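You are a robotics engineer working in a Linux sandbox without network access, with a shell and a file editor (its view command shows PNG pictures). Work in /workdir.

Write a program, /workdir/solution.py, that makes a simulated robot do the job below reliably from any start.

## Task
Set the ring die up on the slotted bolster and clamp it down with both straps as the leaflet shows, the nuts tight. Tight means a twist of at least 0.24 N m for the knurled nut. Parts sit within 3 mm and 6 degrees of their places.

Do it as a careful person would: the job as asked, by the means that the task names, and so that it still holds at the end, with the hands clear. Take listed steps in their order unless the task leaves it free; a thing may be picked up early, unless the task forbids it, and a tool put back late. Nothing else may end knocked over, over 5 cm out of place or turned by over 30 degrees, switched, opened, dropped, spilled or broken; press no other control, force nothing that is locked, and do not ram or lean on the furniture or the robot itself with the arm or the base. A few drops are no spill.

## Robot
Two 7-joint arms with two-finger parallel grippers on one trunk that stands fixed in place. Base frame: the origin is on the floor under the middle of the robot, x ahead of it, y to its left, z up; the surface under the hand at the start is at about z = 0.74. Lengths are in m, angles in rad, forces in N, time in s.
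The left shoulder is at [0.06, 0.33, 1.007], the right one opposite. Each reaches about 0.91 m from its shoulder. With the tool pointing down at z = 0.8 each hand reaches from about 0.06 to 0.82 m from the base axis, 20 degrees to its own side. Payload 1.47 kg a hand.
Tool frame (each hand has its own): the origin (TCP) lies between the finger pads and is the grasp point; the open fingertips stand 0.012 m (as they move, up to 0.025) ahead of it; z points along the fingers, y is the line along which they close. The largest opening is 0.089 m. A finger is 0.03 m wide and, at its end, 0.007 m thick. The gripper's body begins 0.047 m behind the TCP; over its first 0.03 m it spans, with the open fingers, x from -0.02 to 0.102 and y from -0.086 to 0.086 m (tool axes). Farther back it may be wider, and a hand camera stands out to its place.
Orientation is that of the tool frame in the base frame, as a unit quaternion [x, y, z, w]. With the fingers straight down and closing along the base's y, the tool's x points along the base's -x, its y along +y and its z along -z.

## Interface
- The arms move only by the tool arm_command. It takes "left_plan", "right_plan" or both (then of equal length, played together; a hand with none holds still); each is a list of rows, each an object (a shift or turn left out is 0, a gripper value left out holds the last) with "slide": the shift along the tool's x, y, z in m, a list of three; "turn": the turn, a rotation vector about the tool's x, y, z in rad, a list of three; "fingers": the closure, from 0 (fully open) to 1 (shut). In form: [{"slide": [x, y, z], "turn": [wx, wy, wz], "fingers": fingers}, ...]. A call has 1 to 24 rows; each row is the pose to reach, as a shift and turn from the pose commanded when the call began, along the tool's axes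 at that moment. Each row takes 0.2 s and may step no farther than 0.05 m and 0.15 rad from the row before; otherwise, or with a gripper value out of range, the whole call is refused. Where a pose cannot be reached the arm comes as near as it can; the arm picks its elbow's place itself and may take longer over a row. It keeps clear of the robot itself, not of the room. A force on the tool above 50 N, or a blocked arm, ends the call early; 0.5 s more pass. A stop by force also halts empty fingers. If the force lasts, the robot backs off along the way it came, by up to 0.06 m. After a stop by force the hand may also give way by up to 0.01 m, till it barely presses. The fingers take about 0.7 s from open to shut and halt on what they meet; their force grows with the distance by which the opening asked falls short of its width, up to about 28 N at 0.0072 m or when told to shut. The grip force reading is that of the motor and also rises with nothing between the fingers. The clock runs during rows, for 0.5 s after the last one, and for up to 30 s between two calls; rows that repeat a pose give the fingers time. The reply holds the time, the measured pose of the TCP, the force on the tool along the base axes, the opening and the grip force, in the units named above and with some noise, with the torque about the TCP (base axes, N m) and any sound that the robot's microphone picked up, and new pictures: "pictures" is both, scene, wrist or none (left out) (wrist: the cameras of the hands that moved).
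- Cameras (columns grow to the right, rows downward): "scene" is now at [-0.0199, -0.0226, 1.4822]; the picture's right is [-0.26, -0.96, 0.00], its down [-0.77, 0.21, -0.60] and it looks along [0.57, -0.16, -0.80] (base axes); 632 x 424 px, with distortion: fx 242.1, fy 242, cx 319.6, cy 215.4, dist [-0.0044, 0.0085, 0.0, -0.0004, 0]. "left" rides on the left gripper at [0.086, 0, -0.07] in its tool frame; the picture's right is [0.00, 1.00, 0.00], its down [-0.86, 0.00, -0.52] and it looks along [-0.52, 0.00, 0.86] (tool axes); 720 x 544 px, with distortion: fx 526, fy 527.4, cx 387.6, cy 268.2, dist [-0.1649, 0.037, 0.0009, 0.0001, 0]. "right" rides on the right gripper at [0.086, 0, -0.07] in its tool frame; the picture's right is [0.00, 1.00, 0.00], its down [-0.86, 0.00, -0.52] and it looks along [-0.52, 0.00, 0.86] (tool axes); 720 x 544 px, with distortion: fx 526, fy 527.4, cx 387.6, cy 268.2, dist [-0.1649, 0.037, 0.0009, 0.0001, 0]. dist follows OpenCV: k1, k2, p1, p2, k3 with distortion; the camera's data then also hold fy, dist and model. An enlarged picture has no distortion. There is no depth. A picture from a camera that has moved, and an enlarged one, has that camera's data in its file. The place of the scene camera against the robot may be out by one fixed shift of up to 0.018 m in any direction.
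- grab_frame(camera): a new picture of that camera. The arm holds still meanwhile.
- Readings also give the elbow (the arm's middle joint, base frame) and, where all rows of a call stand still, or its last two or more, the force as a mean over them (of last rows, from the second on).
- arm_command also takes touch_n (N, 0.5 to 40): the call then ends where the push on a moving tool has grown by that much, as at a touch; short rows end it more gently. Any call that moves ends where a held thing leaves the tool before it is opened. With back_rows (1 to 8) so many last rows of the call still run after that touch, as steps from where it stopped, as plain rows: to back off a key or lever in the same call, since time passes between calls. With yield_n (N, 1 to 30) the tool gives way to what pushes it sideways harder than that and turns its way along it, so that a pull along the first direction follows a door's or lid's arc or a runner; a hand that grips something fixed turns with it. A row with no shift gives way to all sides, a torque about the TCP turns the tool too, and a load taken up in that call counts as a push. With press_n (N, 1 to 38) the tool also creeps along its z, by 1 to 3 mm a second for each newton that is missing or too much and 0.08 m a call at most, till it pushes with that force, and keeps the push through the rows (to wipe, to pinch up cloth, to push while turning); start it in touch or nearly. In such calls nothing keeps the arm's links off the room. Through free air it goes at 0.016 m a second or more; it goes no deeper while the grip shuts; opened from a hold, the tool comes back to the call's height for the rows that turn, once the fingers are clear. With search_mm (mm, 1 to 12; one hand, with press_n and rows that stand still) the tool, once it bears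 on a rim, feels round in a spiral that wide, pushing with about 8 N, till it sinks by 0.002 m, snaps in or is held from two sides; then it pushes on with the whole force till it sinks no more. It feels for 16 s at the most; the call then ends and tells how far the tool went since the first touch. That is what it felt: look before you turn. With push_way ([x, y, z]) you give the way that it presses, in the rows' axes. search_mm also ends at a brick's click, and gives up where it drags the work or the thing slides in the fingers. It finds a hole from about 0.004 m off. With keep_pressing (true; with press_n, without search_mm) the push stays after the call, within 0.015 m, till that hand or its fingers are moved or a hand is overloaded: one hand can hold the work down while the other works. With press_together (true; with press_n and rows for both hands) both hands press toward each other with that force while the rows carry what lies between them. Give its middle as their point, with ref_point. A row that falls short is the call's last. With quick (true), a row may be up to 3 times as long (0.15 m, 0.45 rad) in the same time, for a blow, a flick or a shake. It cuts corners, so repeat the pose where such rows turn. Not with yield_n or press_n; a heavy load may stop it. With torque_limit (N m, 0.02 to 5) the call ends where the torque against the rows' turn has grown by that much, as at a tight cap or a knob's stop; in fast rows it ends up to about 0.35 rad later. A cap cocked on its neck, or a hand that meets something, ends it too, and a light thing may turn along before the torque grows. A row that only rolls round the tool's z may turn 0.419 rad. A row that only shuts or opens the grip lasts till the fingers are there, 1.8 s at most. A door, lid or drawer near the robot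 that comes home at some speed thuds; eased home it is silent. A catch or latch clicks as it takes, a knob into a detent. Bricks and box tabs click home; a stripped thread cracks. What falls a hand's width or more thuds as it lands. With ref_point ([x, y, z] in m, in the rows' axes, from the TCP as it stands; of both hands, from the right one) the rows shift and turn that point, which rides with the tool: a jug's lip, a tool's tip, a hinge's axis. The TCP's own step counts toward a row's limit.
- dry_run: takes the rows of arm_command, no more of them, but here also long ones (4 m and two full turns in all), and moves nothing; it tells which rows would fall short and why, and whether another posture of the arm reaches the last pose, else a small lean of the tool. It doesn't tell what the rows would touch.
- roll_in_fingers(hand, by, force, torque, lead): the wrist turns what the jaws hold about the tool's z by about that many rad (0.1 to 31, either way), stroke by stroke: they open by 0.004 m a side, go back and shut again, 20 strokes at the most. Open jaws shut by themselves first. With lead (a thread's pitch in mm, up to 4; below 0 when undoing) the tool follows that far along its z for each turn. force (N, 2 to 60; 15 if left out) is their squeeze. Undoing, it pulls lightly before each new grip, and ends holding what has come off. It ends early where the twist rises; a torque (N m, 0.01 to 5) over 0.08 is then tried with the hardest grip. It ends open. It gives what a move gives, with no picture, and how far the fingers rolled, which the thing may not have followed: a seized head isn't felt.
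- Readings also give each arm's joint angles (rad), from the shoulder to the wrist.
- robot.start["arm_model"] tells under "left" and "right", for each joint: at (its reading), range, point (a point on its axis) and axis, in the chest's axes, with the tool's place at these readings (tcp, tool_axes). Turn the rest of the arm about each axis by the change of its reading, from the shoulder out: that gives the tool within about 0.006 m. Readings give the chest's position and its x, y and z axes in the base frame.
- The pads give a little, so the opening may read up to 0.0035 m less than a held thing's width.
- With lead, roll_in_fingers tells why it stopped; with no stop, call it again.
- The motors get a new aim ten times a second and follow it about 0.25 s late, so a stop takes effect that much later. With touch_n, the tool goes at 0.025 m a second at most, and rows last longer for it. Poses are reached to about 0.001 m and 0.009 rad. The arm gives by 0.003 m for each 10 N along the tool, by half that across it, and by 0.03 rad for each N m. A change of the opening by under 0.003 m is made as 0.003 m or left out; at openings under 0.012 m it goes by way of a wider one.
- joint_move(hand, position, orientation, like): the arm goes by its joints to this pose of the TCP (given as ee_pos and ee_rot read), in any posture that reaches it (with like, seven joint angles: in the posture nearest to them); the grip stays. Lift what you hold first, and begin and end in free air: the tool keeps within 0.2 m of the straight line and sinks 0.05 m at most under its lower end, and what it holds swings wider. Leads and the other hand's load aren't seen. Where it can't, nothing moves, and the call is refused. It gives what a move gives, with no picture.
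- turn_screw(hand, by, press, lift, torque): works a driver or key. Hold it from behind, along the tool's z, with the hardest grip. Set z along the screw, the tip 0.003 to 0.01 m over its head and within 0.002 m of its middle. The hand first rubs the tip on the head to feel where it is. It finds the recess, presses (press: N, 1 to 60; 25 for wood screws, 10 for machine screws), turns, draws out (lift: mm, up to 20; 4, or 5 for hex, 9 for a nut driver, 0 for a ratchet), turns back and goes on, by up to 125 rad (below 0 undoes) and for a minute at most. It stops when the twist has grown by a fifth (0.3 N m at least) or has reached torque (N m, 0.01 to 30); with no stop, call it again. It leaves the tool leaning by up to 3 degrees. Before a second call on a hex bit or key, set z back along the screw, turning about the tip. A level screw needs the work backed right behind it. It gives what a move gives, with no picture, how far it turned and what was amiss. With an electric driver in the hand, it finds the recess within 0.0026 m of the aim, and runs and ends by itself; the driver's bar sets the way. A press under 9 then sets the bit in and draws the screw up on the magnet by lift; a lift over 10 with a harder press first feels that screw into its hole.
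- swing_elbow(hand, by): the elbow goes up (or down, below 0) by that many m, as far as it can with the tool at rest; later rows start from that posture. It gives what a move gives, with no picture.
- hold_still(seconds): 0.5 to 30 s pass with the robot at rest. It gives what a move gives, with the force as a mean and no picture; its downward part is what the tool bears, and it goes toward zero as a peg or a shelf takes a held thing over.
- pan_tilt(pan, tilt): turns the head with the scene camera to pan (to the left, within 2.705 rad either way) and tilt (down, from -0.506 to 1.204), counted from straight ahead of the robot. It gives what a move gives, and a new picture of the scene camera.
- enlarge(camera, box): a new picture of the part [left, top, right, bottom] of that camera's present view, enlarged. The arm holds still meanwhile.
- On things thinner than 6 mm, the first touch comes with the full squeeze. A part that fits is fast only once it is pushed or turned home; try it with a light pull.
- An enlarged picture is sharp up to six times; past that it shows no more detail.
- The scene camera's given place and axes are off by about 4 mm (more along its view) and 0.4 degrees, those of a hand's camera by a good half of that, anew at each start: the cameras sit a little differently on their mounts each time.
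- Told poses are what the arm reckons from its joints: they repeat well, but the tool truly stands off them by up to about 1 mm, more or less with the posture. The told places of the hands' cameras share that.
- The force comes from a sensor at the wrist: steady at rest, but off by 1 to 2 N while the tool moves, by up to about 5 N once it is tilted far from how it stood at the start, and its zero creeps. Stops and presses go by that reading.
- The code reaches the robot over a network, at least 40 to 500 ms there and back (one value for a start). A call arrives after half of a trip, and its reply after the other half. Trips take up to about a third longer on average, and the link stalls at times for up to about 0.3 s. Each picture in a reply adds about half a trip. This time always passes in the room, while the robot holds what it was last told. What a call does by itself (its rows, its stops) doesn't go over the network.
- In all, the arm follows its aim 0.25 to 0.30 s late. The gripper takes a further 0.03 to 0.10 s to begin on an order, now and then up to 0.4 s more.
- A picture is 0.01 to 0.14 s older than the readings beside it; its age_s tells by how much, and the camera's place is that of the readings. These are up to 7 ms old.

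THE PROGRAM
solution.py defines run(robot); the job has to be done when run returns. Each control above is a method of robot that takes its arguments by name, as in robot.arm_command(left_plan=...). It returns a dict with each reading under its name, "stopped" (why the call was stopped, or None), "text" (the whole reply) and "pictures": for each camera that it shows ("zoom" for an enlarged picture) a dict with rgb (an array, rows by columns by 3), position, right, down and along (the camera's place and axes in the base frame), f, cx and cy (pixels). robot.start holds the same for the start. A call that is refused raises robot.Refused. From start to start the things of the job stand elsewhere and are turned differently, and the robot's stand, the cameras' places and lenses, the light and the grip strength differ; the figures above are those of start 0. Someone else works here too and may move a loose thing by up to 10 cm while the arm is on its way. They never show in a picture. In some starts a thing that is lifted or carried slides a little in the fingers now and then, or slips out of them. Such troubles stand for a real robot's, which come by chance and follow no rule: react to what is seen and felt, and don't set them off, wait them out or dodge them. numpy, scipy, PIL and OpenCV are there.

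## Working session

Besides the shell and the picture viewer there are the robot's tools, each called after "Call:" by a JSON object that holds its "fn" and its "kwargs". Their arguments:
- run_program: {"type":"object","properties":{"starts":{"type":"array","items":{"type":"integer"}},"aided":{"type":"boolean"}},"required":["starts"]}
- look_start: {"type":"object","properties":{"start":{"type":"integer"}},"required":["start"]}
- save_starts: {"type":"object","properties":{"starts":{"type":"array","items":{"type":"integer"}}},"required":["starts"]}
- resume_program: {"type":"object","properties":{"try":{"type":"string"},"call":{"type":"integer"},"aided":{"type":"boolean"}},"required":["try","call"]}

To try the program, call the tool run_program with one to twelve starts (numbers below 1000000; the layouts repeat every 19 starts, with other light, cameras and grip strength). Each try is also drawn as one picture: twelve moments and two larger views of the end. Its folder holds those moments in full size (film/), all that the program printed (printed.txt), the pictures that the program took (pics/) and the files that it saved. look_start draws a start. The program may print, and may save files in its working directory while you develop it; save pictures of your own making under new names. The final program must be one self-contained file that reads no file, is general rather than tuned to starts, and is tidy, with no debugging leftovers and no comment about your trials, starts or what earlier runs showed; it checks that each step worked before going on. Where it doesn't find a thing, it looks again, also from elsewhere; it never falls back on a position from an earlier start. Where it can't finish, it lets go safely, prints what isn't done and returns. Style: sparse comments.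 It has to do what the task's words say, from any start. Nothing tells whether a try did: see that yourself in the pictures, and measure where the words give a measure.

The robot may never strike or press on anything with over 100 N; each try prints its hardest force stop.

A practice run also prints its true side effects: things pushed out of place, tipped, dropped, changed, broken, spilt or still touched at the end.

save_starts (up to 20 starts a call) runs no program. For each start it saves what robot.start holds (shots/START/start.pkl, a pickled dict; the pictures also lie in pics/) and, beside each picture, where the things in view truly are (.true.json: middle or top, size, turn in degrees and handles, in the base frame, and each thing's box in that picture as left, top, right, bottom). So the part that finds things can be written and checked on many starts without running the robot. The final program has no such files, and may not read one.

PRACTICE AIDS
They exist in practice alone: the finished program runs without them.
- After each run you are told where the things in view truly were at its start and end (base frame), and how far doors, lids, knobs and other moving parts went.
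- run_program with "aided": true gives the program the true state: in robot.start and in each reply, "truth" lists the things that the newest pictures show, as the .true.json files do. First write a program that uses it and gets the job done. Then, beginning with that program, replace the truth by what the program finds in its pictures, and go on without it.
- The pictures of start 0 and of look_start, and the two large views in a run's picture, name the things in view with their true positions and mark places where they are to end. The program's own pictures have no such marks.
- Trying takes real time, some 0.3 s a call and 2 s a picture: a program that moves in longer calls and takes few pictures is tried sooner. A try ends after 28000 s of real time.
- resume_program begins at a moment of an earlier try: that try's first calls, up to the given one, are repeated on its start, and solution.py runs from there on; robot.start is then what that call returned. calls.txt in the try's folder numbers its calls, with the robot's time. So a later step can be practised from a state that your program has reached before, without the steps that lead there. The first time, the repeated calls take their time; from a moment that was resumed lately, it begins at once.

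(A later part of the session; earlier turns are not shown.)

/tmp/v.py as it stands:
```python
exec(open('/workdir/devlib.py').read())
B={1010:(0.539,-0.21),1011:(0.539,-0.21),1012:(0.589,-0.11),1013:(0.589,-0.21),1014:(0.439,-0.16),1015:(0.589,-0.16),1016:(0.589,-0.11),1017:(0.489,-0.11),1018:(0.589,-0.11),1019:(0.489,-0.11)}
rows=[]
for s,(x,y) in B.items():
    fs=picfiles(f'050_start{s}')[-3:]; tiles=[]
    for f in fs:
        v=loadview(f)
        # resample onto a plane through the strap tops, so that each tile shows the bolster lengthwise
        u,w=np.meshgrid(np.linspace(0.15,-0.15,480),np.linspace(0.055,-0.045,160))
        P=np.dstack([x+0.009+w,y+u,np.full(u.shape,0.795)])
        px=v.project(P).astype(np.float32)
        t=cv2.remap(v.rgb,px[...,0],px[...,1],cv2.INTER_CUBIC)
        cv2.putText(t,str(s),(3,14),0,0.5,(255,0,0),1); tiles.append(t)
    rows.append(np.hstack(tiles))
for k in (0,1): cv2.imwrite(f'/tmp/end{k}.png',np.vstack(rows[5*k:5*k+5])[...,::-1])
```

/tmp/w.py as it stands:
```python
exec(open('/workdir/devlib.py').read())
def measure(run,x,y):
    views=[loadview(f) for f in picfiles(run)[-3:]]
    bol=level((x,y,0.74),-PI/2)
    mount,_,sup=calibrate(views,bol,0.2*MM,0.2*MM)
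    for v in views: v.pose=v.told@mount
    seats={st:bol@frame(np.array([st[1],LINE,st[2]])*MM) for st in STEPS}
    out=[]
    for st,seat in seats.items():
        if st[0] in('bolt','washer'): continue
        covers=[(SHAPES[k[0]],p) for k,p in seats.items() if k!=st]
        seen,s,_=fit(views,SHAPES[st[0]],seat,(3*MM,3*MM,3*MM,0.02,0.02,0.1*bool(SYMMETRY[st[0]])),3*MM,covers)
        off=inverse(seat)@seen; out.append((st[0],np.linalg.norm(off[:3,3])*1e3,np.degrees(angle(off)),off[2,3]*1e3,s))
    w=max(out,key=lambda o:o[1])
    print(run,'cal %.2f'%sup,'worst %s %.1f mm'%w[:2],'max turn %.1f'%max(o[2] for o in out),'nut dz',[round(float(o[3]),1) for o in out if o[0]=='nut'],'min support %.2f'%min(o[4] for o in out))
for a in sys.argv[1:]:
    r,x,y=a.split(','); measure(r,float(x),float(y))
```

Call:
{"fn": "run_program", "kwargs": {"starts": [1020,1021,1022,1023,1024,1025,1026,1027,1028], "aided": false}}

```text
start 1020: the program ran to its end; ended at 621 s after 294 calls; force stops 0; side effects: none; picture: runs/051_start1020/film.png
truly, at the start (base frame, m): die holder middle [0.454, -0.399, 0.749], turned 88.0 degrees; ring die middle [0.377, 0.04, 0.754], turned 29.0 degrees; tee bolt middle [0.526, 0.02, 0.776], turned 18.0 degrees; heel block middle [0.576, 0.007, 0.75], turned -95.0 degrees; clamp strap middle [0.38, 0.106, 0.746], turned 11.0 degrees; thick washer middle [0.521, 0.067, 0.744], turned -45.0 degrees; tee bolt middle [0.515, -0.515, 0.776], turned 111.0 degrees; heel block middle [0.376, -0.253, 0.75], turned -41.0 degrees; clamp strap middle [0.304, -0.558, 0.746], turned -107.0 degrees; thick washer middle [0.385, -0.185, 0.744], turned 118.0 degrees; knurled nut middle [0.348, -0.019, 0.749], turned 121.0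 degrees; knurled nut middle [0.33, -0.339, 0.749], turned -170.0 degrees; slotted bolster middle [0.489, -0.21, 0.76], turned -90.0 degrees; clip carton middle [0.368, 0.17, 0.749], turned 0.0 degrees; tag carton middle [0.478, 0.17, 0.749], turned 0.0 degrees; brown mailer right inner wall middle [0.412, 0.241, 0.741], turned to 0.0 degrees (shut 90.0, open 0.0)
truly, at the end (base frame, m): die holder middle [0.498, -0.21, 0.777], turned 90.0 degrees; ring die middle [0.498, -0.21, 0.782], turned -44.0 degrees; tee bolt middle [0.498, -0.282, 0.785], turned -1.0 degrees; heel block middle [0.499, -0.316, 0.775], turned -90.0 degrees; clamp strap middle [0.498, -0.136, 0.792], turned -90.0 degrees; thick washer middle [0.498, -0.138, 0.802], turned -85.0 degrees; tee bolt middle [0.498, -0.138, 0.785], turned 177.0 degrees; heel block middle [0.498, -0.103, 0.775], turned -90.0 degrees; clamp strap middle [0.498, -0.283, 0.792], turned -90.0 degrees; thick washer middle [0.498, -0.282, 0.802], turned 115.0 degrees; knurled nut middle [0.498, -0.282, 0.815], turned 17.0 degrees; knurled nut middle [0.498, -0.138, 0.815], turned 175.0 degrees; brown mailer left front ear middle [0.322, 0.561, 0.741], turned to -0.0 degrees (shut 90.0, open 0.0); brown mailer left outer wall middle [0.412, 0.57, 0.741], turned to -0.0 degrees (shut 90.0, open 0.0); brown mailer left back ear middle [0.501, 0.561, 0.741], turned to 0.0 degrees (shut 90.0, open 0.0); brown mailer front wall middle [0.321, 0.44, 0.741], turned to 0.0 degrees (shut 90.0, open 0.0)
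truly, parts that move: brown mailer right inner wall turns from 90 (shut) to 0 (open) degrees: 0 at the start, 0 to 0 on the way, 0 at the end; brown mailer left front ear turns from 90 (shut) to 0 (open) degrees: -0 at the start, -0 to -0 on the way, -0 at the end; brown mailer left outer wall turns from 90 (shut) to 0 (open) degrees: -0 at the start, -0 to -0 on the way, -0 at the end; brown mailer left back ear turns from 90 (shut) to 0 (open) degrees: 0 at the start, 0 to 0 on the way, 0 at the end; brown mailer front wall turns from 90 (shut) to 0 (open) degrees: 0 at the start, 0 to 0 on the way, 0 at the end; brown mailer left inner wall turns from 90 (shut) to 0 (open) degrees: 0 at the start, 0 to 0 on the way, 0 at the end; brown mailer left wall top turns from 90 (shut) to 0 (open) degrees: 0 at the start, 0 to 0 on the way, 0 at the end; brown mailer right wall top turns from 90 (shut) to 0 (open) degrees: 0 at the start, 0 to 0 on the way, 0 at the end
The die is set up and clamped.

start 1021: the program ran to its end; ended at 717 s after 310 calls; force stops 0; side effects: none; picture: runs/051_start1021/film.png
truly, at the start (base frame, m): die holder middle [0.4, -0.157, 0.749], turned -90.0 degrees; ring die middle [0.468, -0.28, 0.754], turned 10.0 degrees; tee bolt middle [0.665, -0.046, 0.776], turned 67.0 degrees; heel block middle [0.711, 0.056, 0.75], turned 36.0 degrees; clamp strap middle [0.56, 0.186, 0.746], turned 109.0 degrees; thick washer middle [0.523, 0.077, 0.744], turned 156.0 degrees; tee bolt middle [0.391, -0.264, 0.776], turned 104.0 degrees; heel block middle [0.673, -0.323, 0.75], turned -155.0 degrees; clamp strap middle [0.424, -0.362, 0.746], turned -132.0 degrees; thick washer middle [0.333, -0.056, 0.744],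 turned 83.0 degrees; knurled nut middle [0.6, 0.079, 0.749], turned 66.0 degrees; knurled nut middle [0.394, -0.033, 0.749], turned 108.0 degrees; slotted bolster middle [0.539, -0.11, 0.76], turned -90.0 degrees; clip carton middle [0.418, 0.27, 0.749], turned 0.0 degrees; tag carton middle [0.528, 0.27, 0.749], turned 0.0 degrees; brown mailer right inner wall middle [0.461, 0.341, 0.741], turned to 0.0 degrees (shut 90.0, open 0.0)
truly, at the end (base frame, m): die holder middle [0.548, -0.11, 0.777], turned -90.0 degrees; ring die middle [0.548, -0.11, 0.782], turned -3.0 degrees; tee bolt middle [0.548, -0.182, 0.785], turned 89.0 degrees; heel block middle [0.548, -0.003, 0.775], turned 90.0 degrees; clamp strap middle [0.549, -0.038, 0.792], turned -90.0 degrees; thick washer middle [0.548, -0.182, 0.802], turned 119.0 degrees; heel block middle [0.549, -0.216, 0.775], turned -90.0 degrees; clamp strap middle [0.548, -0.182, 0.792], turned -90.0 degrees; knurled nut middle [0.549, -0.038, 0.815], turned 92.0 degrees; knurled nut middle [0.548, -0.182, 0.815], turned 48.0 degrees; brown mailer left front ear middle [0.372, 0.661, 0.741], turned to -0.0 degrees (shut 90.0, open 0.0); brown mailer front wall middle [0.371, 0.54, 0.741], turned to 0.0 degrees (shut 90.0, open 0.0); brown mailer left outer wall middle [0.461, 0.67, 0.741], turned to -0.0 degrees (shut 90.0, open 0.0); brown mailer left wall top middle [0.461, 0.705, 0.741], turned to 0.0 degrees (shut 90.0, open 0.0); brown mailer left inner wall middle [0.461, 0.739, 0.741], turned to 0.0 degrees (shut 90.0, open 0.0); brown mailer middle [0.461, 0.54, 0.741], turned -90.0 degrees
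truly, parts that move: brown mailer right inner wall turns from 90 (shut) to 0 (open) degrees: 0 at the start, 0 to 0 on the way, 0 at the end; brown mailer left front ear turns from 90 (shut) to 0 (open) degrees: -0 at the start, -0 to -0 on the way, -0 at the end; brown mailer front wall turns from 90 (shut) to 0 (open) degrees: 0 at the start, 0 to 0 on the way, 0 at the end; brown mailer left outer wall turns from 90 (shut) to 0 (open) degrees: -0 at the start, -0 to -0 on the way, -0 at the end; brown mailer right wall top turns from 90 (shut) to 0 (open) degrees: 0 at the start, 0 to 0 on the way, 0 at the end; brown mailer left wall top turns from 90 (shut) to 0 (open) degrees: 0 at the start, 0 to 0 on the way, 0 at the end; brown mailer left inner wall turns from 90 (shut) to 0 (open) degrees: 0 at the start, 0 to 0 on the way, 0 at the end
The die is set up and clamped.

start 1022: the program ran to its end; ended at 723 s after 333 calls; force stops 0; side effects: none; picture: runs/051_start1022/film.png
truly, at the start (base frame, m): die holder middle [0.354, -0.317, 0.749], turned 95.0 degrees; ring die middle [0.348, -0.148, 0.754], turned 91.0 degrees; tee bolt middle [0.401, -0.048, 0.776], turned 119.0 degrees; heel block middle [0.545, 0.06, 0.75], turned -138.0 degrees; clamp strap middle [0.295, 0.103, 0.746], turned -107.0 degrees; thick washer middle [0.3, -0.146, 0.744], turned -21.0 degrees; tee bolt middle [0.609, 0.025, 0.776], turned 94.0 degrees; clamp strap middle [0.408, -0.435, 0.746], turned -107.0 degrees; thick washer middle [0.505, -0.333, 0.744], turned 156.0 degrees; knurled nut middle [0.478, 0.159, 0.749], turned -152.0 degrees; knurled nut middle [0.527, -0.48, 0.749], turned 36.0 degrees; slotted bolster middle [0.489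, -0.11, 0.76], turned -90.0 degrees; clip carton middle [0.368, 0.27, 0.749], turned 0.0 degrees; tag carton middle [0.478, 0.27, 0.749], turned 0.0 degrees
truly, at the end (base frame, m): die holder middle [0.498, -0.11, 0.777], turned 90.0 degrees; ring die middle [0.498, -0.11, 0.782], turned 108.0 degrees; tee bolt middle [0.499, -0.038, 0.785], turned 89.0 degrees; heel block middle [0.498, -0.004, 0.775], turned -90.0 degrees; clamp strap middle [0.498, -0.182, 0.792], turned -90.0 degrees; thick washer middle [0.499, -0.038, 0.802], turned -24.0 degrees; tee bolt middle [0.499, -0.182, 0.785], turned 89.0 degrees; heel block middle [0.498, -0.216, 0.775], turned 90.0 degrees; clamp strap middle [0.498, -0.038, 0.792], turned -94.0 degrees; thick washer middle [0.498, -0.182, 0.802], turned -154.0 degrees; knurled nut middle [0.499, -0.038, 0.815], turned 156.0 degrees; knurled nut middle [0.499, -0.182, 0.815], turned 52.0 degrees; brown mailer left front ear middle [0.322, 0.661, 0.741], turned to -0.0 degrees (shut 90.0, open 0.0); brown mailer left outer wall middle [0.411, 0.67, 0.741], turned to -0.0 degrees (shut 90.0, open 0.0); brown mailer left inner wall middle [0.411, 0.739, 0.741], turned to 0.0 degrees (shut 90.0, open 0.0); brown mailer front wall middle [0.321, 0.54, 0.741], turned to 0.0 degrees (shut 90.0, open 0.0)
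truly, parts that move: brown mailer left front ear turns from 90 (shut) to 0 (open) degrees: -0 at the start, -0 to -0 on the way, -0 at the end; brown mailer left outer wall turns from 90 (shut) to 0 (open) degrees: -0 at the start, -0 to -0 on the way, -0 at the end; brown mailer left inner wall turns from 90 (shut) to 0 (open) degrees: 0 at the start, 0 to 0 on the way, 0 at the end; brown mailer front wall turns from 90 (shut) to 0 (open) degrees: 0 at the start, 0 to 0 on the way, 0 at the end; brown mailer left wall top turns from 90 (shut) to 0 (open) degrees: 0 at the start, 0 to 0 on the way, 0 at the end; brown mailer left back ear turns from 90 (shut) to 0 (open) degrees: 0 at the start, 0 to 0 on the way, 0 at the end; brown mailer right inner wall turns from 90 (shut) to 0 (open) degrees: 0 at the start, 0 to 0 on the way, 0 at the end; brown mailer right wall top turns from 90 (shut) to 0 (open) degrees: 0 at the start, 0 to 0 on the way, 0 at the end
Trying again: the right arm stopped in row 4 (right hand): the held thing left the tool; the commanded pose is now the measured one.
Trying again: the strap is not between the fingers.
Trying again: the strap does not lie as it did.
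Trying again: the right arm stopped in row 6 (right hand): the held thing left the tool; the commanded pose is now the measured one.
The die is set up and clamped.

start 1023: the program ran to its end; ended at 655 s after 297 calls; force stops 0; side effects: none; picture: runs/051_start1023/film.png
truly, at the start (base frame, m): die holder middle [0.348, -0.29, 0.749], turned 4.0 degrees; ring die middle [0.309, 0.059, 0.754], turned -141.0 degrees; tee bolt middle [0.37, -0.101, 0.776], turned 102.0 degrees; heel block middle [0.606, 0.012, 0.75], turned -152.0 degrees; clamp strap middle [0.426, 0.117, 0.746], turned -57.0 degrees; thick washer middle [0.424, 0.207, 0.744], turned 52.0 degrees; tee bolt middle [0.4, -0.399, 0.776], turned -174.0 degrees; heel block middle [0.379, -0.031, 0.75], turned -164.0 degrees; clamp strap middle [0.59, -0.15, 0.746], turned 76.0 degrees; thick washer middle [0.622, -0.047, 0.744], turned -124.0 degrees; knurled nut middle [0.292, -0.052, 0.749], turned -19.0 degrees; knurled nut middle [0.449, -0.484, 0.749], turned 112.0 degrees; slotted bolster middle [0.489, -0.11, 0.76], turned -90.0 degrees; clip carton middle [0.368, 0.27, 0.749], turned 0.0 degrees; tag carton middle [0.478, 0.27, 0.749], turned 0.0 degrees; brown mailer right inner wall middle [0.411, 0.341, 0.741], turned to 0.0 degrees (shut 90.0, open 0.0)
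truly, at the end (base frame, m): die holder middle [0.498, -0.11, 0.777], turned 90.0 degrees; ring die middle [0.499, -0.11, 0.782], turned 157.0 degrees; tee bolt middle [0.498, -0.182, 0.785], turned 89.0 degrees; heel block middle [0.499, -0.216, 0.775], turned -90.0 degrees; clamp strap middle [0.498, -0.182, 0.792], turned -91.0 degrees; thick washer middle [0.498, -0.182, 0.802], turned -1.0 degrees; heel block middle [0.499, -0.004, 0.775], turned -90.0 degrees; clamp strap middle [0.498, -0.038, 0.792], turned 90.0 degrees; thick washer middle [0.499, -0.038, 0.802], turned -145.0 degrees; knurled nut middle [0.498, -0.038, 0.815], turned -66.0 degrees; brown mailer left front ear middle [0.322, 0.661, 0.741], turned to -0.0 degrees (shut 90.0, open 0.0); brown mailer left outer wall middle [0.411, 0.67, 0.741], turned to -0.0 degrees (shut 90.0, open 0.0); brown mailer left inner wall middle [0.411, 0.739, 0.741], turned to 0.0 degrees (shut 90.0, open 0.0); brown mailer front wall middle [0.321, 0.54, 0.741], turned to 0.0 degrees (shut 90.0, open 0.0); brown mailer middle [0.411, 0.54, 0.741], turned -90.0 degrees; brown mailer left back ear middle [0.5, 0.661, 0.741], turned to 0.0 degrees (shut 90.0, open 0.0)
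truly, parts that move: brown mailer right inner wall turns from 90 (shut) to 0 (open) degrees: 0 at the start, 0 to 0 on the way, 0 at the end; brown mailer left front ear turns from 90 (shut) to 0 (open) degrees: -0 at the start, -0 to -0 on the way, -0 at the end; brown mailer left outer wall turns from 90 (shut) to 0 (open) degrees: -0 at the start, -0 to -0 on the way, -0 at the end; brown mailer left inner wall turns from 90 (shut) to 0 (open) degrees: 0 at the start, 0 to 0 on the way, 0 at the end; brown mailer front wall turns from 90 (shut) to 0 (open) degrees: 0 at the start, 0 to 0 on the way, 0 at the end; brown mailer left wall top turns from 90 (shut) to 0 (open) degrees: 0 at the start, 0 to 0 on the way, 0 at the end; brown mailer right wall top turns from 90 (shut) to 0 (open) degrees: 0 at the start, 0 to 0 on the way, 0 at the end; brown mailer right front ear turns from 90 (shut) to 0 (open) degrees: -0 at the start, -0 to -0 on the way, -0 at the end
Trying again: the holder does not lie as it did.
The die is set up and clamped.

start 1024: the program ran to its end; ended at 816 s after 393 calls; force stops 0; side effects: none; picture: runs/051_start1024/film.png
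truly, at the start (base frame, m): die holder middle [0.323, -0.207, 0.749], turned 168.0 degrees; ring die middle [0.31, -0.025, 0.754], turned -22.0 degrees; tee bolt middle [0.385, 0.157, 0.776], turned 23.0 degrees; heel block middle [0.617, -0.125, 0.75], turned 75.0 degrees; clamp strap middle [0.368, 0.075, 0.746], turned -78.0 degrees; thick washer middle [0.548, 0.096, 0.744], turned 151.0 degrees; tee bolt middle [0.335, -0.301, 0.776], turned -133.0 degrees; heel block middle [0.533, -0.281, 0.75], turned -52.0 degrees; clamp strap middle [0.536, -0.422, 0.746], turned -132.0 degrees; thick washer middle [0.396, -0.011, 0.744], turned -110.0 degrees; knurled nut middle [0.441, 0.208, 0.749], turned 72.0 degrees; knurled nut middle [0.365, -0.356, 0.749], turned -143.0 degrees; slotted bolster middle [0.489, -0.11, 0.76], turned -90.0 degrees; leaflet middle [0.778, -0.018, 0.873], turned -83.0 degrees; tag carton middle [0.478, 0.27, 0.749], turned 0.0 degrees; clip carton middle [0.368, 0.27, 0.749], turned 0.0 degrees
truly, at the end (base frame, m): die holder middle [0.498, -0.11, 0.777], turned 90.0 degrees; tee bolt middle [0.499, -0.182, 0.785], turned 0.0 degrees; heel block middle [0.499, -0.004, 0.775], turned 90.0 degrees; clamp strap middle [0.498, -0.183, 0.792], turned -90.0 degrees; thick washer middle [0.498, -0.182, 0.802], turned 150.0 degrees; heel block middle [0.498, -0.217, 0.775], turned -90.0 degrees; clamp strap middle [0.497, -0.039, 0.792], turned -90.0 degrees; thick washer middle [0.497, -0.038, 0.802], turned -99.0 degrees; knurled nut middle [0.498, -0.038, 0.815], turned -151.0 degrees; brown mailer left front ear middle [0.322, 0.661, 0.741], turned to -0.0 degrees (shut 90.0, open 0.0); brown mailer left outer wall middle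 [0.412, 0.67, 0.741], turned to -0.0 degrees (shut 90.0, open 0.0); brown mailer left inner wall middle [0.412, 0.739, 0.741], turned to 0.0 degrees (shut 90.0, open 0.0); brown mailer front wall middle [0.321, 0.54, 0.741], turned to 0.0 degrees (shut 90.0, open 0.0); brown mailer middle [0.412, 0.54, 0.741], turned -90.0 degrees; brown mailer left back ear middle [0.501, 0.661, 0.741], turned to 0.0 degrees (shut 90.0, open 0.0); brown mailer back wall middle [0.502, 0.54, 0.741], turned to -0.0 degrees (shut 90.0, open 0.0)
truly, parts that move: brown mailer left front ear turns from 90 (shut) to 0 (open) degrees: -0 at the start, -0 to -0 on the way, -0 at the end; brown mailer left outer wall turns from 90 (shut) to 0 (open) degrees: -0 at the start, -0 to -0 on the way, -0 at the end; brown mailer left inner wall turns from 90 (shut) to 0 (open) degrees: 0 at the start, 0 to 0 on the way, 0 at the end; brown mailer front wall turns from 90 (shut) to 0 (open) degrees: 0 at the start, 0 to 0 on the way, 0 at the end; brown mailer left back ear turns from 90 (shut) to 0 (open) degrees: 0 at the start, 0 to 0 on the way, 0 at the end; brown mailer left wall top turns from 90 (shut) to 0 (open) degrees: 0 at the start, 0 to 0 on the way, 0 at the end; brown mailer right inner wall turns from 90 (shut) to 0 (open) degrees: 0 at the start, 0 to 0 on the way, 0 at the end; brown mailer right outer wall turns from 90 (shut) to 0 (open) degrees: -0 at the start, -0 to -0 on the way, -0 at the end
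Trying again: the bolt did not go in.
Trying again: the strap is not held as it should be.
Trying again: the right arm stopped in row 7 (right hand): the held thing left the tool; the commanded pose is now the measured one.
Trying again: the right arm stopped in row 4 (right hand): the held thing left the tool; the commanded pose is now the measured one.
The die is set up and clamped.

start 1025: the program ran to its end; ended at 828 s after 389 calls; force stops 0; side effects: none; picture: runs/051_start1025/film.png
truly, at the start (base frame, m): die holder middle [0.551, 0.094, 0.749], turned 15.0 degrees; ring die middle [0.746, -0.29, 0.754], turned 100.0 degrees; tee bolt middle [0.522, 0.168, 0.776], turned -12.0 degrees; heel block middle [0.446, -0.012, 0.75], turned 117.0 degrees; clamp strap middle [0.684, 0.129, 0.746], turned 122.0 degrees; thick washer middle [0.448, 0.099, 0.744], turned 159.0 degrees; tee bolt middle [0.815, -0.322, 0.776], turned -113.0 degrees; heel block middle [0.511, -0.324, 0.75], turned 85.0 degrees; clamp strap middle [0.479, -0.428, 0.746], turned 110.0 degrees; thick washer middle [0.43, -0.201, 0.744], turned 41.0 degrees; knurled nut middle [0.395, 0.095, 0.749], turned -108.0 degrees; knurled nut middle [0.62, -0.304, 0.749], turned 146.0 degrees; slotted bolster middle [0.589, -0.11, 0.76], turned -90.0 degrees; clip carton middle [0.468, 0.27, 0.749], turned 0.0 degrees; tag carton middle [0.578, 0.27, 0.749], turned 0.0 degrees; brown mailer right inner wall middle [0.511, 0.341, 0.741], turned to 0.0 degrees (shut 90.0, open 0.0)
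truly, at the end (base frame, m): die holder middle [0.598, -0.11, 0.777], turned -90.0 degrees; heel block middle [0.598, -0.003, 0.775], turned 89.0 degrees; clamp strap middle [0.598, -0.038, 0.792], turned -90.0 degrees; thick washer middle [0.598, -0.038, 0.802], turned 99.0 degrees; clamp strap middle [0.598, -0.182, 0.792], turned 90.0 degrees; knurled nut middle [0.598, -0.182, 0.815], turned -128.0 degrees; brown mailer left front ear middle [0.422, 0.661, 0.741], turned to -0.0 degrees (shut 90.0, open 0.0); brown mailer front wall middle [0.421, 0.54, 0.741], turned to 0.0 degrees (shut 90.0, open 0.0); brown mailer left outer wall middle [0.511, 0.67, 0.741], turned to -0.0 degrees (shut 90.0, open 0.0); ear defenders middle [0.15, -0.8, 1.001], turned 170.0 degrees; brown mailer left inner wall middle [0.511, 0.739, 0.741], turned to 0.0 degrees (shut 90.0, open 0.0); brown mailer middle [0.511, 0.54, 0.741], turned -90.0 degrees
truly, parts that move: brown mailer right inner wall turns from 90 (shut) to 0 (open) degrees: 0 at the start, 0 to 0 on the way, 0 at the end; brown mailer left front ear turns from 90 (shut) to 0 (open) degrees: -0 at the start, -0 to -0 on the way, -0 at the end; brown mailer front wall turns from 90 (shut) to 0 (open) degrees: 0 at the start, 0 to 0 on the way, 0 at the end; brown mailer left outer wall turns from 90 (shut) to 0 (open) degrees: -0 at the start, -0 to -0 on the way, -0 at the end; brown mailer left inner wall turns from 90 (shut) to 0 (open) degrees: 0 at the start, 0 to 0 on the way, 0 at the end; brown mailer left wall top turns from 90 (shut) to 0 (open) degrees: 0 at the start, 0 to 0 on the way, 0 at the end; brown mailer right outer wall turns from 90 (shut) to 0 (open) degrees: -0 at the start, -0 to -0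 on the way, -0 at the end; brown mailer right back ear turns from 90 (shut) to 0 (open) degrees: 0 at the start, 0 to 0 on the way, 0 at the end
Trying again: the strap is not held as it should be.
Trying again: the strap is not between the fingers.
Trying again: the strap does not lie as it did.
Trying again: the right arm stopped in row 4 (right hand): the held thing left the tool; the commanded pose is now the measured one.
The die is set up and clamped.

start 1026: the program ran to its end; ended at 814 s after 334 calls; force stops 0; side effects: none; picture: runs/051_start1026/film.png
truly, at the start (base frame, m): die holder middle [0.394, 0.029, 0.749], turned -177.0 degrees; ring die middle [0.642, -0.453, 0.754], turned -49.0 degrees; tee bolt middle [0.653, 0.113, 0.776], turned 169.0 degrees; heel block middle [0.496, -0.267, 0.75], turned 18.0 degrees; clamp strap middle [0.708, -0.179, 0.746], turned -113.0 degrees; thick washer middle [0.431, -0.127, 0.744], turned -36.0 degrees; tee bolt middle [0.392, -0.213, 0.776], turned -178.0 degrees; heel block middle [0.497, -0.202, 0.75], turned -131.0 degrees; clamp strap middle [0.516, -0.519, 0.746], turned 171.0 degrees; thick washer middle [0.697, -0.458, 0.744], turned -119.0 degrees; knurled nut middle [0.482, 0.046, 0.749], turned -2.0 degrees; knurled nut middle [0.533, -0.387, 0.749], turned -107.0 degrees; slotted bolster middle [0.589, -0.16, 0.76], turned -90.0 degrees; clip carton middle [0.468, 0.22, 0.749], turned 0.0 degrees; tag carton middle [0.578, 0.22, 0.749], turned 0.0 degrees; brown mailer right inner wall middle [0.512, 0.291, 0.741], turned to 0.0 degrees (shut 90.0, open 0.0)
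truly, at the end (base frame, m): die holder middle [0.598, -0.16, 0.777], turned 90.0 degrees; tee bolt middle [0.599, -0.088, 0.785], turned 89.0 degrees; heel block middle [0.599, -0.266, 0.775], turned 90.0 degrees; clamp strap middle [0.597, -0.231, 0.792], turned -91.0 degrees; thick washer middle [0.599, -0.088, 0.802], turned -44.0 degrees; tee bolt middle [0.597, -0.232, 0.785], turned 177.0 degrees; heel block middle [0.599, -0.054, 0.775], turned -90.0 degrees; clamp strap middle [0.599, -0.087, 0.792], turned -91.0 degrees; knurled nut middle [0.597, -0.232, 0.815], turned -114.0 degrees; brown mailer left front ear middle [0.422, 0.611, 0.741], turned to -0.0 degrees (shut 90.0, open 0.0); brown mailer left inner wall middle [0.512, 0.689, 0.741], turned to 0.0 degrees (shut 90.0, open 0.0); brown mailer left outer wall middle [0.512, 0.62, 0.741], turned to -0.0 degrees (shut 90.0, open 0.0); brown mailer front wall middle [0.421, 0.49, 0.741], turned to 0.0 degrees (shut 90.0, open 0.0)
truly, parts that move: brown mailer right inner wall turns from 90 (shut) to 0 (open) degrees: 0 at the start, 0 to 0 on the way, 0 at the end; brown mailer left front ear turns from 90 (shut) to 0 (open) degrees: -0 at the start, -0 to -0 on the way, -0 at the end; brown mailer left inner wall turns from 90 (shut) to 0 (open) degrees: 0 at the start, 0 to 0 on the way, 0 at the end; brown mailer left outer wall turns from 90 (shut) to 0 (open) degrees: -0 at the start, -0 to -0 on the way, -0 at the end; brown mailer left wall top turns from 90 (shut) to 0 (open) degrees: 0 at the start, 0 to 0 on the way, 0 at the end; brown mailer front wall turns from 90 (shut) to 0 (open) degrees: 0 at the start, 0 to 0 on the way, 0 at the end; brown mailer right wall top turns from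 90 (shut) to 0 (open) degrees: 0 at the start, 0 to 0 on the way, 0 at the end; brown mailer right back ear turns from 90 (shut) to 0 (open) degrees: 0 at the start, 0 to 0 on the way, 0 at the end
Trying again: the holder is not held as it should be.
The die is set up and clamped.

start 1027: the program ran to its end; ended at 711 s after 326 calls; force stops 0; side effects: none; picture: runs/051_start1027/film.png
truly, at the start (base frame, m): die holder middle [0.383, -0.45, 0.749], turned 107.0 degrees; ring die middle [0.485, -0.356, 0.754], turned -162.0 degrees; tee bolt middle [0.67, -0.168, 0.776], turned 93.0 degrees; heel block middle [0.442, -0.219, 0.75], turned 33.0 degrees; clamp strap middle [0.367, 0.006, 0.746], turned -116.0 degrees; thick washer middle [0.33, -0.075, 0.744], turned -98.0 degrees; tee bolt middle [0.504, -0.53, 0.776], turned -141.0 degrees; heel block middle [0.515, -0.463, 0.75], turned -93.0 degrees; clamp strap middle [0.609, -0.333, 0.746], turned 171.0 degrees; thick washer middle [0.369, -0.221, 0.744], turned 176.0 degrees; knurled nut middle [0.636, 0.049, 0.749], turned -120.0 degrees; knurled nut middle [0.67, -0.254, 0.749], turned 100.0 degrees; slotted bolster middle [0.539, -0.16, 0.76], turned -90.0 degrees; clip carton middle [0.418, 0.22, 0.749], turned 0.0 degrees; tag carton middle [0.528, 0.22, 0.749], turned 0.0 degrees; brown mailer right inner wall middle [0.462, 0.291, 0.741], turned to 0.0 degrees (shut 90.0, open 0.0)
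truly, at the end (base frame, m): die holder middle [0.548, -0.16, 0.777], turned 90.0 degrees; ring die middle [0.548, -0.16, 0.782], turned -152.0 degrees; tee bolt middle [0.549, -0.088, 0.785], turned 89.0 degrees; heel block middle [0.548, -0.054, 0.775], turned 90.0 degrees; clamp strap middle [0.547, -0.232, 0.792], turned -90.0 degrees; tee bolt middle [0.548, -0.232, 0.785], turned -91.0 degrees; heel block middle [0.548, -0.266, 0.775], turned -90.0 degrees; clamp strap middle [0.548, -0.088, 0.792], turned -90.0 degrees; thick washer middle [0.547, -0.232, 0.802], turned 164.0 degrees; knurled nut middle [0.549, -0.088, 0.815], turned 78.0 degrees; knurled nut middle [0.548, -0.232, 0.815], turned 27.0 degrees; brown mailer left front ear middle [0.372, 0.611, 0.741], turned to -0.0 degrees (shut 90.0, open 0.0); brown mailer left wall top middle [0.462, 0.655, 0.741], turned to 0.0 degrees (shut 90.0, open 0.0); brown mailer left inner wall middle [0.462, 0.689, 0.741], turned to 0.0 degrees (shut 90.0, open 0.0); brown mailer left outer wall middle [0.462, 0.62, 0.741], turned to -0.0 degrees (shut 90.0, open 0.0); brown mailer front wall middle [0.371, 0.49, 0.741], turned to 0.0 degrees (shut 90.0, open 0.0)
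truly, parts that move: brown mailer right inner wall turns from 90 (shut) to 0 (open) degrees: 0 at the start, 0 to 0 on the way, 0 at the end; brown mailer left front ear turns from 90 (shut) to 0 (open) degrees: -0 at the start, -0 to -0 on the way, -0 at the end; brown mailer left wall top turns from 90 (shut) to 0 (open) degrees: 0 at the start, 0 to 0 on the way, 0 at the end; brown mailer left inner wall turns from 90 (shut) to 0 (open) degrees: 0 at the start, 0 to 0 on the way, 0 at the end; brown mailer left outer wall turns from 90 (shut) to 0 (open) degrees: -0 at the start, -0 to -0 on the way, -0 at the end; brown mailer right wall top turns from 90 (shut) to 0 (open) degrees: 0 at the start, 0 to 0 on the way, 0 at the end; brown mailer front wall turns from 90 (shut) to 0 (open) degrees: 0 at the start, 0 to 0 on the way, 0 at the end
Trying again: the right arm stopped in row 4 (right hand): the held thing left the tool; the commanded pose is now the measured one.
The die is set up and clamped.

start 1028: the program ran to its end; ended at 1029 s after 455 calls; force stops 0; side effects: none; picture: runs/051_start1028/film.png
truly, at the start (base frame, m): die holder middle [0.391, -0.093, 0.749], turned -65.0 degrees; ring die middle [0.524, -0.398, 0.754], turned -71.0 degrees; tee bolt middle [0.639, 0.223, 0.776], turned -92.0 degrees; heel block middle [0.507, 0.156, 0.75], turned -2.0 degrees; clamp strap middle [0.72, -0.052, 0.746], turned -94.0 degrees; thick washer middle [0.41, -0.185, 0.744], turned -79.0 degrees; tee bolt middle [0.378, -0.38, 0.776], turned -111.0 degrees; heel block middle [0.685, -0.188, 0.75], turned 155.0 degrees; clamp strap middle [0.595, -0.314, 0.746], turned -49.0 degrees; thick washer middle [0.487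, -0.001, 0.744], turned 173.0 degrees; knurled nut middle [0.447, 0.187, 0.749], turned -43.0 degrees; knurled nut middle [0.456, -0.308, 0.749], turned 90.0 degrees; clip carton middle [0.468, 0.27, 0.749], turned 0.0 degrees; tag carton middle [0.578, 0.27, 0.749], turned 0.0 degrees; slotted bolster middle [0.589, -0.11, 0.76], turned -90.0 degrees; brown mailer right inner wall middle [0.511, 0.341, 0.741], turned to 0.0 degrees (shut 90.0, open 0.0)
truly, at the end (base frame, m): die holder middle [0.598, -0.109, 0.777], turned -90.0 degrees; ring die middle [0.598, -0.109, 0.782], turned -11.0 degrees; tee bolt middle [0.598, -0.038, 0.785], turned 1.0 degrees; heel block middle [0.599, -0.215, 0.775], turned -90.0 degrees; clamp strap middle [0.598, -0.038, 0.792], turned -90.0 degrees; clamp strap middle [0.598, -0.182, 0.792], turned -90.0 degrees; thick washer middle [0.598, -0.038, 0.802], turned 167.0 degrees; knurled nut middle [0.599, -0.182, 0.815], turned -85.0 degrees; knurled nut middle [0.598, -0.038, 0.815], turned 67.0 degrees; brown mailer left front ear middle [0.422, 0.661, 0.741], turned to -0.0 degrees (shut 90.0, open 0.0); brown mailer front wall middle [0.421, 0.54, 0.741], turned to 0.0 degrees (shut 90.0, open 0.0); brown mailer left outer wall middle [0.511, 0.67, 0.741], turned to -0.0 degrees (shut 90.0, open 0.0); ear defenders middle [0.15, -0.8, 1.001], turned 170.0 degrees; brown mailer left inner wall middle [0.511, 0.739, 0.741], turned to 0.0 degrees (shut 90.0, open 0.0); brown mailer middle [0.511, 0.54, 0.741], turned -90.0 degrees
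truly, parts that move: brown mailer right inner wall turns from 90 (shut) to 0 (open) degrees: 0 at the start, 0 to 0 on the way, 0 at the end; brown mailer left front ear turns from 90 (shut) to 0 (open) degrees: -0 at the start, -0 to -0 on the way, -0 at the end; brown mailer front wall turns from 90 (shut) to 0 (open) degrees: 0 at the start, 0 to 0 on the way, 0 at the end; brown mailer left outer wall turns from 90 (shut) to 0 (open) degrees: -0 at the start, -0 to -0 on the way, -0 at the end; brown mailer left inner wall turns from 90 (shut) to 0 (open) degrees: 0 at the start, 0 to 0 on the way, 0 at the end; brown mailer left wall top turns from 90 (shut) to 0 (open) degrees: 0 at the start, 0 to 0 on the way, 0 at the end; brown mailer right wall top turns from 90 (shut) to 0 (open) degrees: 0 at the start, 0 to 0 on the way, 0 at the end; brown mailer right back ear turns from 90 (shut) to 0 (open) degrees: 0 at the start, 0 to 0 on the way, 0 at the end
Trying again: the bolt did not go in.
Trying again: the left arm stopped in row 4 (left hand): the held thing left the tool; the commanded pose is now the measured one.
Trying again: the right arm stopped in row 4 (right hand): the held thing left the tool; the commanded pose is now the measured one.
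Trying again: the washer is not between the fingers.
Trying again: the washer does not lie as it did.
Trying again: the nut is not held as it should be.
The die is set up and clamped.
```

```bash
cd /workdir; export OMP_NUM_THREADS=1 OPENBLAS_NUM_THREADS=1
sed -e 's/^B=.*/B={1020:(0.489,-0.21),1021:(0.539,-0.11),1022:(0.489,-0.11),1023:(0.489,-0.11),1024:(0.489,-0.11),1025:(0.589,-0.11),1026:(0.589,-0.16),1027:(0.539,-0.16),1028:(0.589,-0.11)}/' -e 's/050_start/051_start/' -e 's/\[-3:\]/[-2:]/' -e "s#^for k in (0,1).*#cv2.imwrite('/tmp/end0.png',np.vstack(rows)[...,::-1])#" /tmp/v.py > /tmp/v2.py; python3 /tmp/v2.py
python3 /tmp/w.py 051_start1020,0.489,-0.21 051_start1021,0.539,-0.11 051_start1022,0.489,-0.11 051_start1023,0.489,-0.11 051_start1024,0.489,-0.11 051_start1025,0.589,-0.11 051_start1026,0.589,-0.16 051_start1027,0.539,-0.16 051_start1028,0.589,-0.11
for k in "left the tool" "not held as" "did not go in" "not between the fingers" "does not lie" "tight" "Stopped"; do echo "$k: $(cat runs/05[01]_*/printed.txt | grep -c "$k") in $(grep -l "$k" runs/05[01]_*/printed.txt | wc -l) tries"; done; md5sum solution.py solution_050.py
```

```text
051_start1020 cal 0.67 worst strap 2.0 mm max turn 2.2 nut dz [-0.6, -0.2] min support 0.61
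051_start1021 cal 0.63 worst die 2.3 mm max turn 3.3 nut dz [-0.6, -0.5] min support 0.58
051_start1022 cal 0.68 worst die 3.4 mm max turn 3.9 nut dz [-1.0, -1.5] min support 0.71
051_start1023 cal 0.66 worst die 1.7 mm max turn 3.2 nut dz [-0.7, -0.4] min support 0.62
051_start1024 cal 0.65 worst die 1.6 mm max turn 2.7 nut dz [-0.5, -0.2] min support 0.68
051_start1025 cal 0.62 worst heel 2.3 mm max turn 2.4 nut dz [-1.0, -0.6] min support 0.64
051_start1026 cal 0.65 worst die 2.8 mm max turn 3.2 nut dz [-0.7, -0.1] min support 0.54
051_start1027 cal 0.64 worst strap 1.7 mm max turn 3.8 nut dz [-1.0, -0.8] min support 0.58
051_start1028 cal 0.67 worst die 1.9 mm max turn 3.5 nut dz [-0.8, -0.6] min support 0.61
left the tool: 13 in 8 tries
not held as: 6 in 6 tries
did not go in: 3 in 3 tries
not between the fingers: 7 in 7 tries
does not lie: 6 in 6 tries
tight: 0 in 0 tries
Stopped: 0 in 0 tries
0ae92d5e77def28d1a66eadf299ac2b2  solution.py
0ae92d5e77def28d1a66eadf299ac2b2  solution_050.py
```

View /tmp/end0.png

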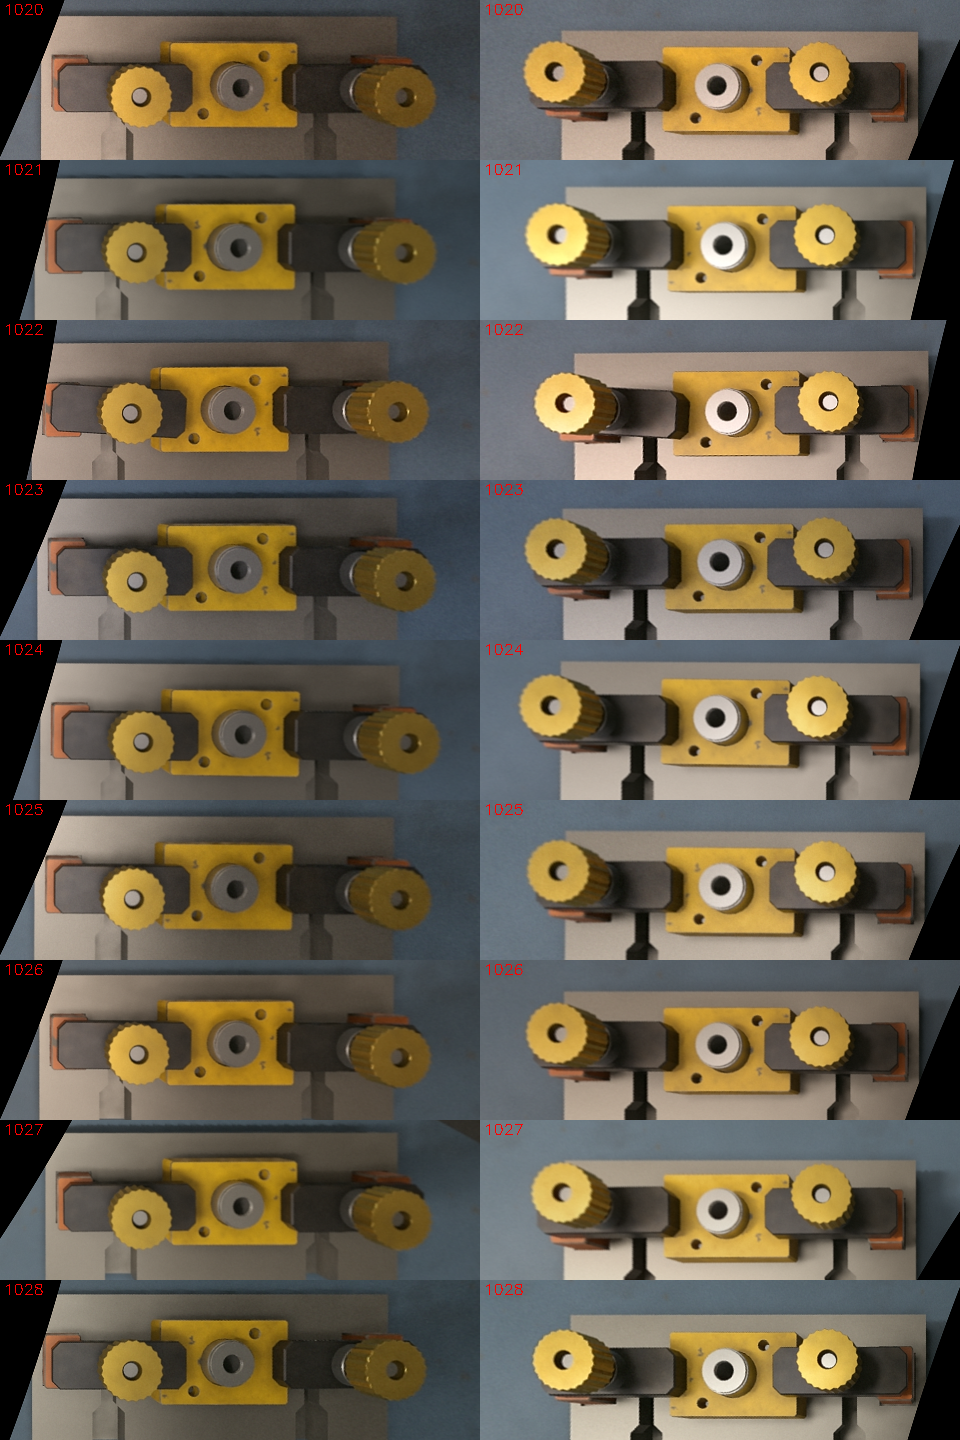

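```bash
cd /workdir && md5sum solution.py solution_050.py && python3 -m py_compile solution.py && echo compiled && wc -l solution.py && grep -nE "open\(|pickle|truth|np\.load|imread|imwrite" solution.py | head
```

```text
0ae92d5e77def28d1a66eadf299ac2b2  solution.py
0ae92d5e77def28d1a66eadf299ac2b2  solution_050.py
compiled
1760 solution.py
```

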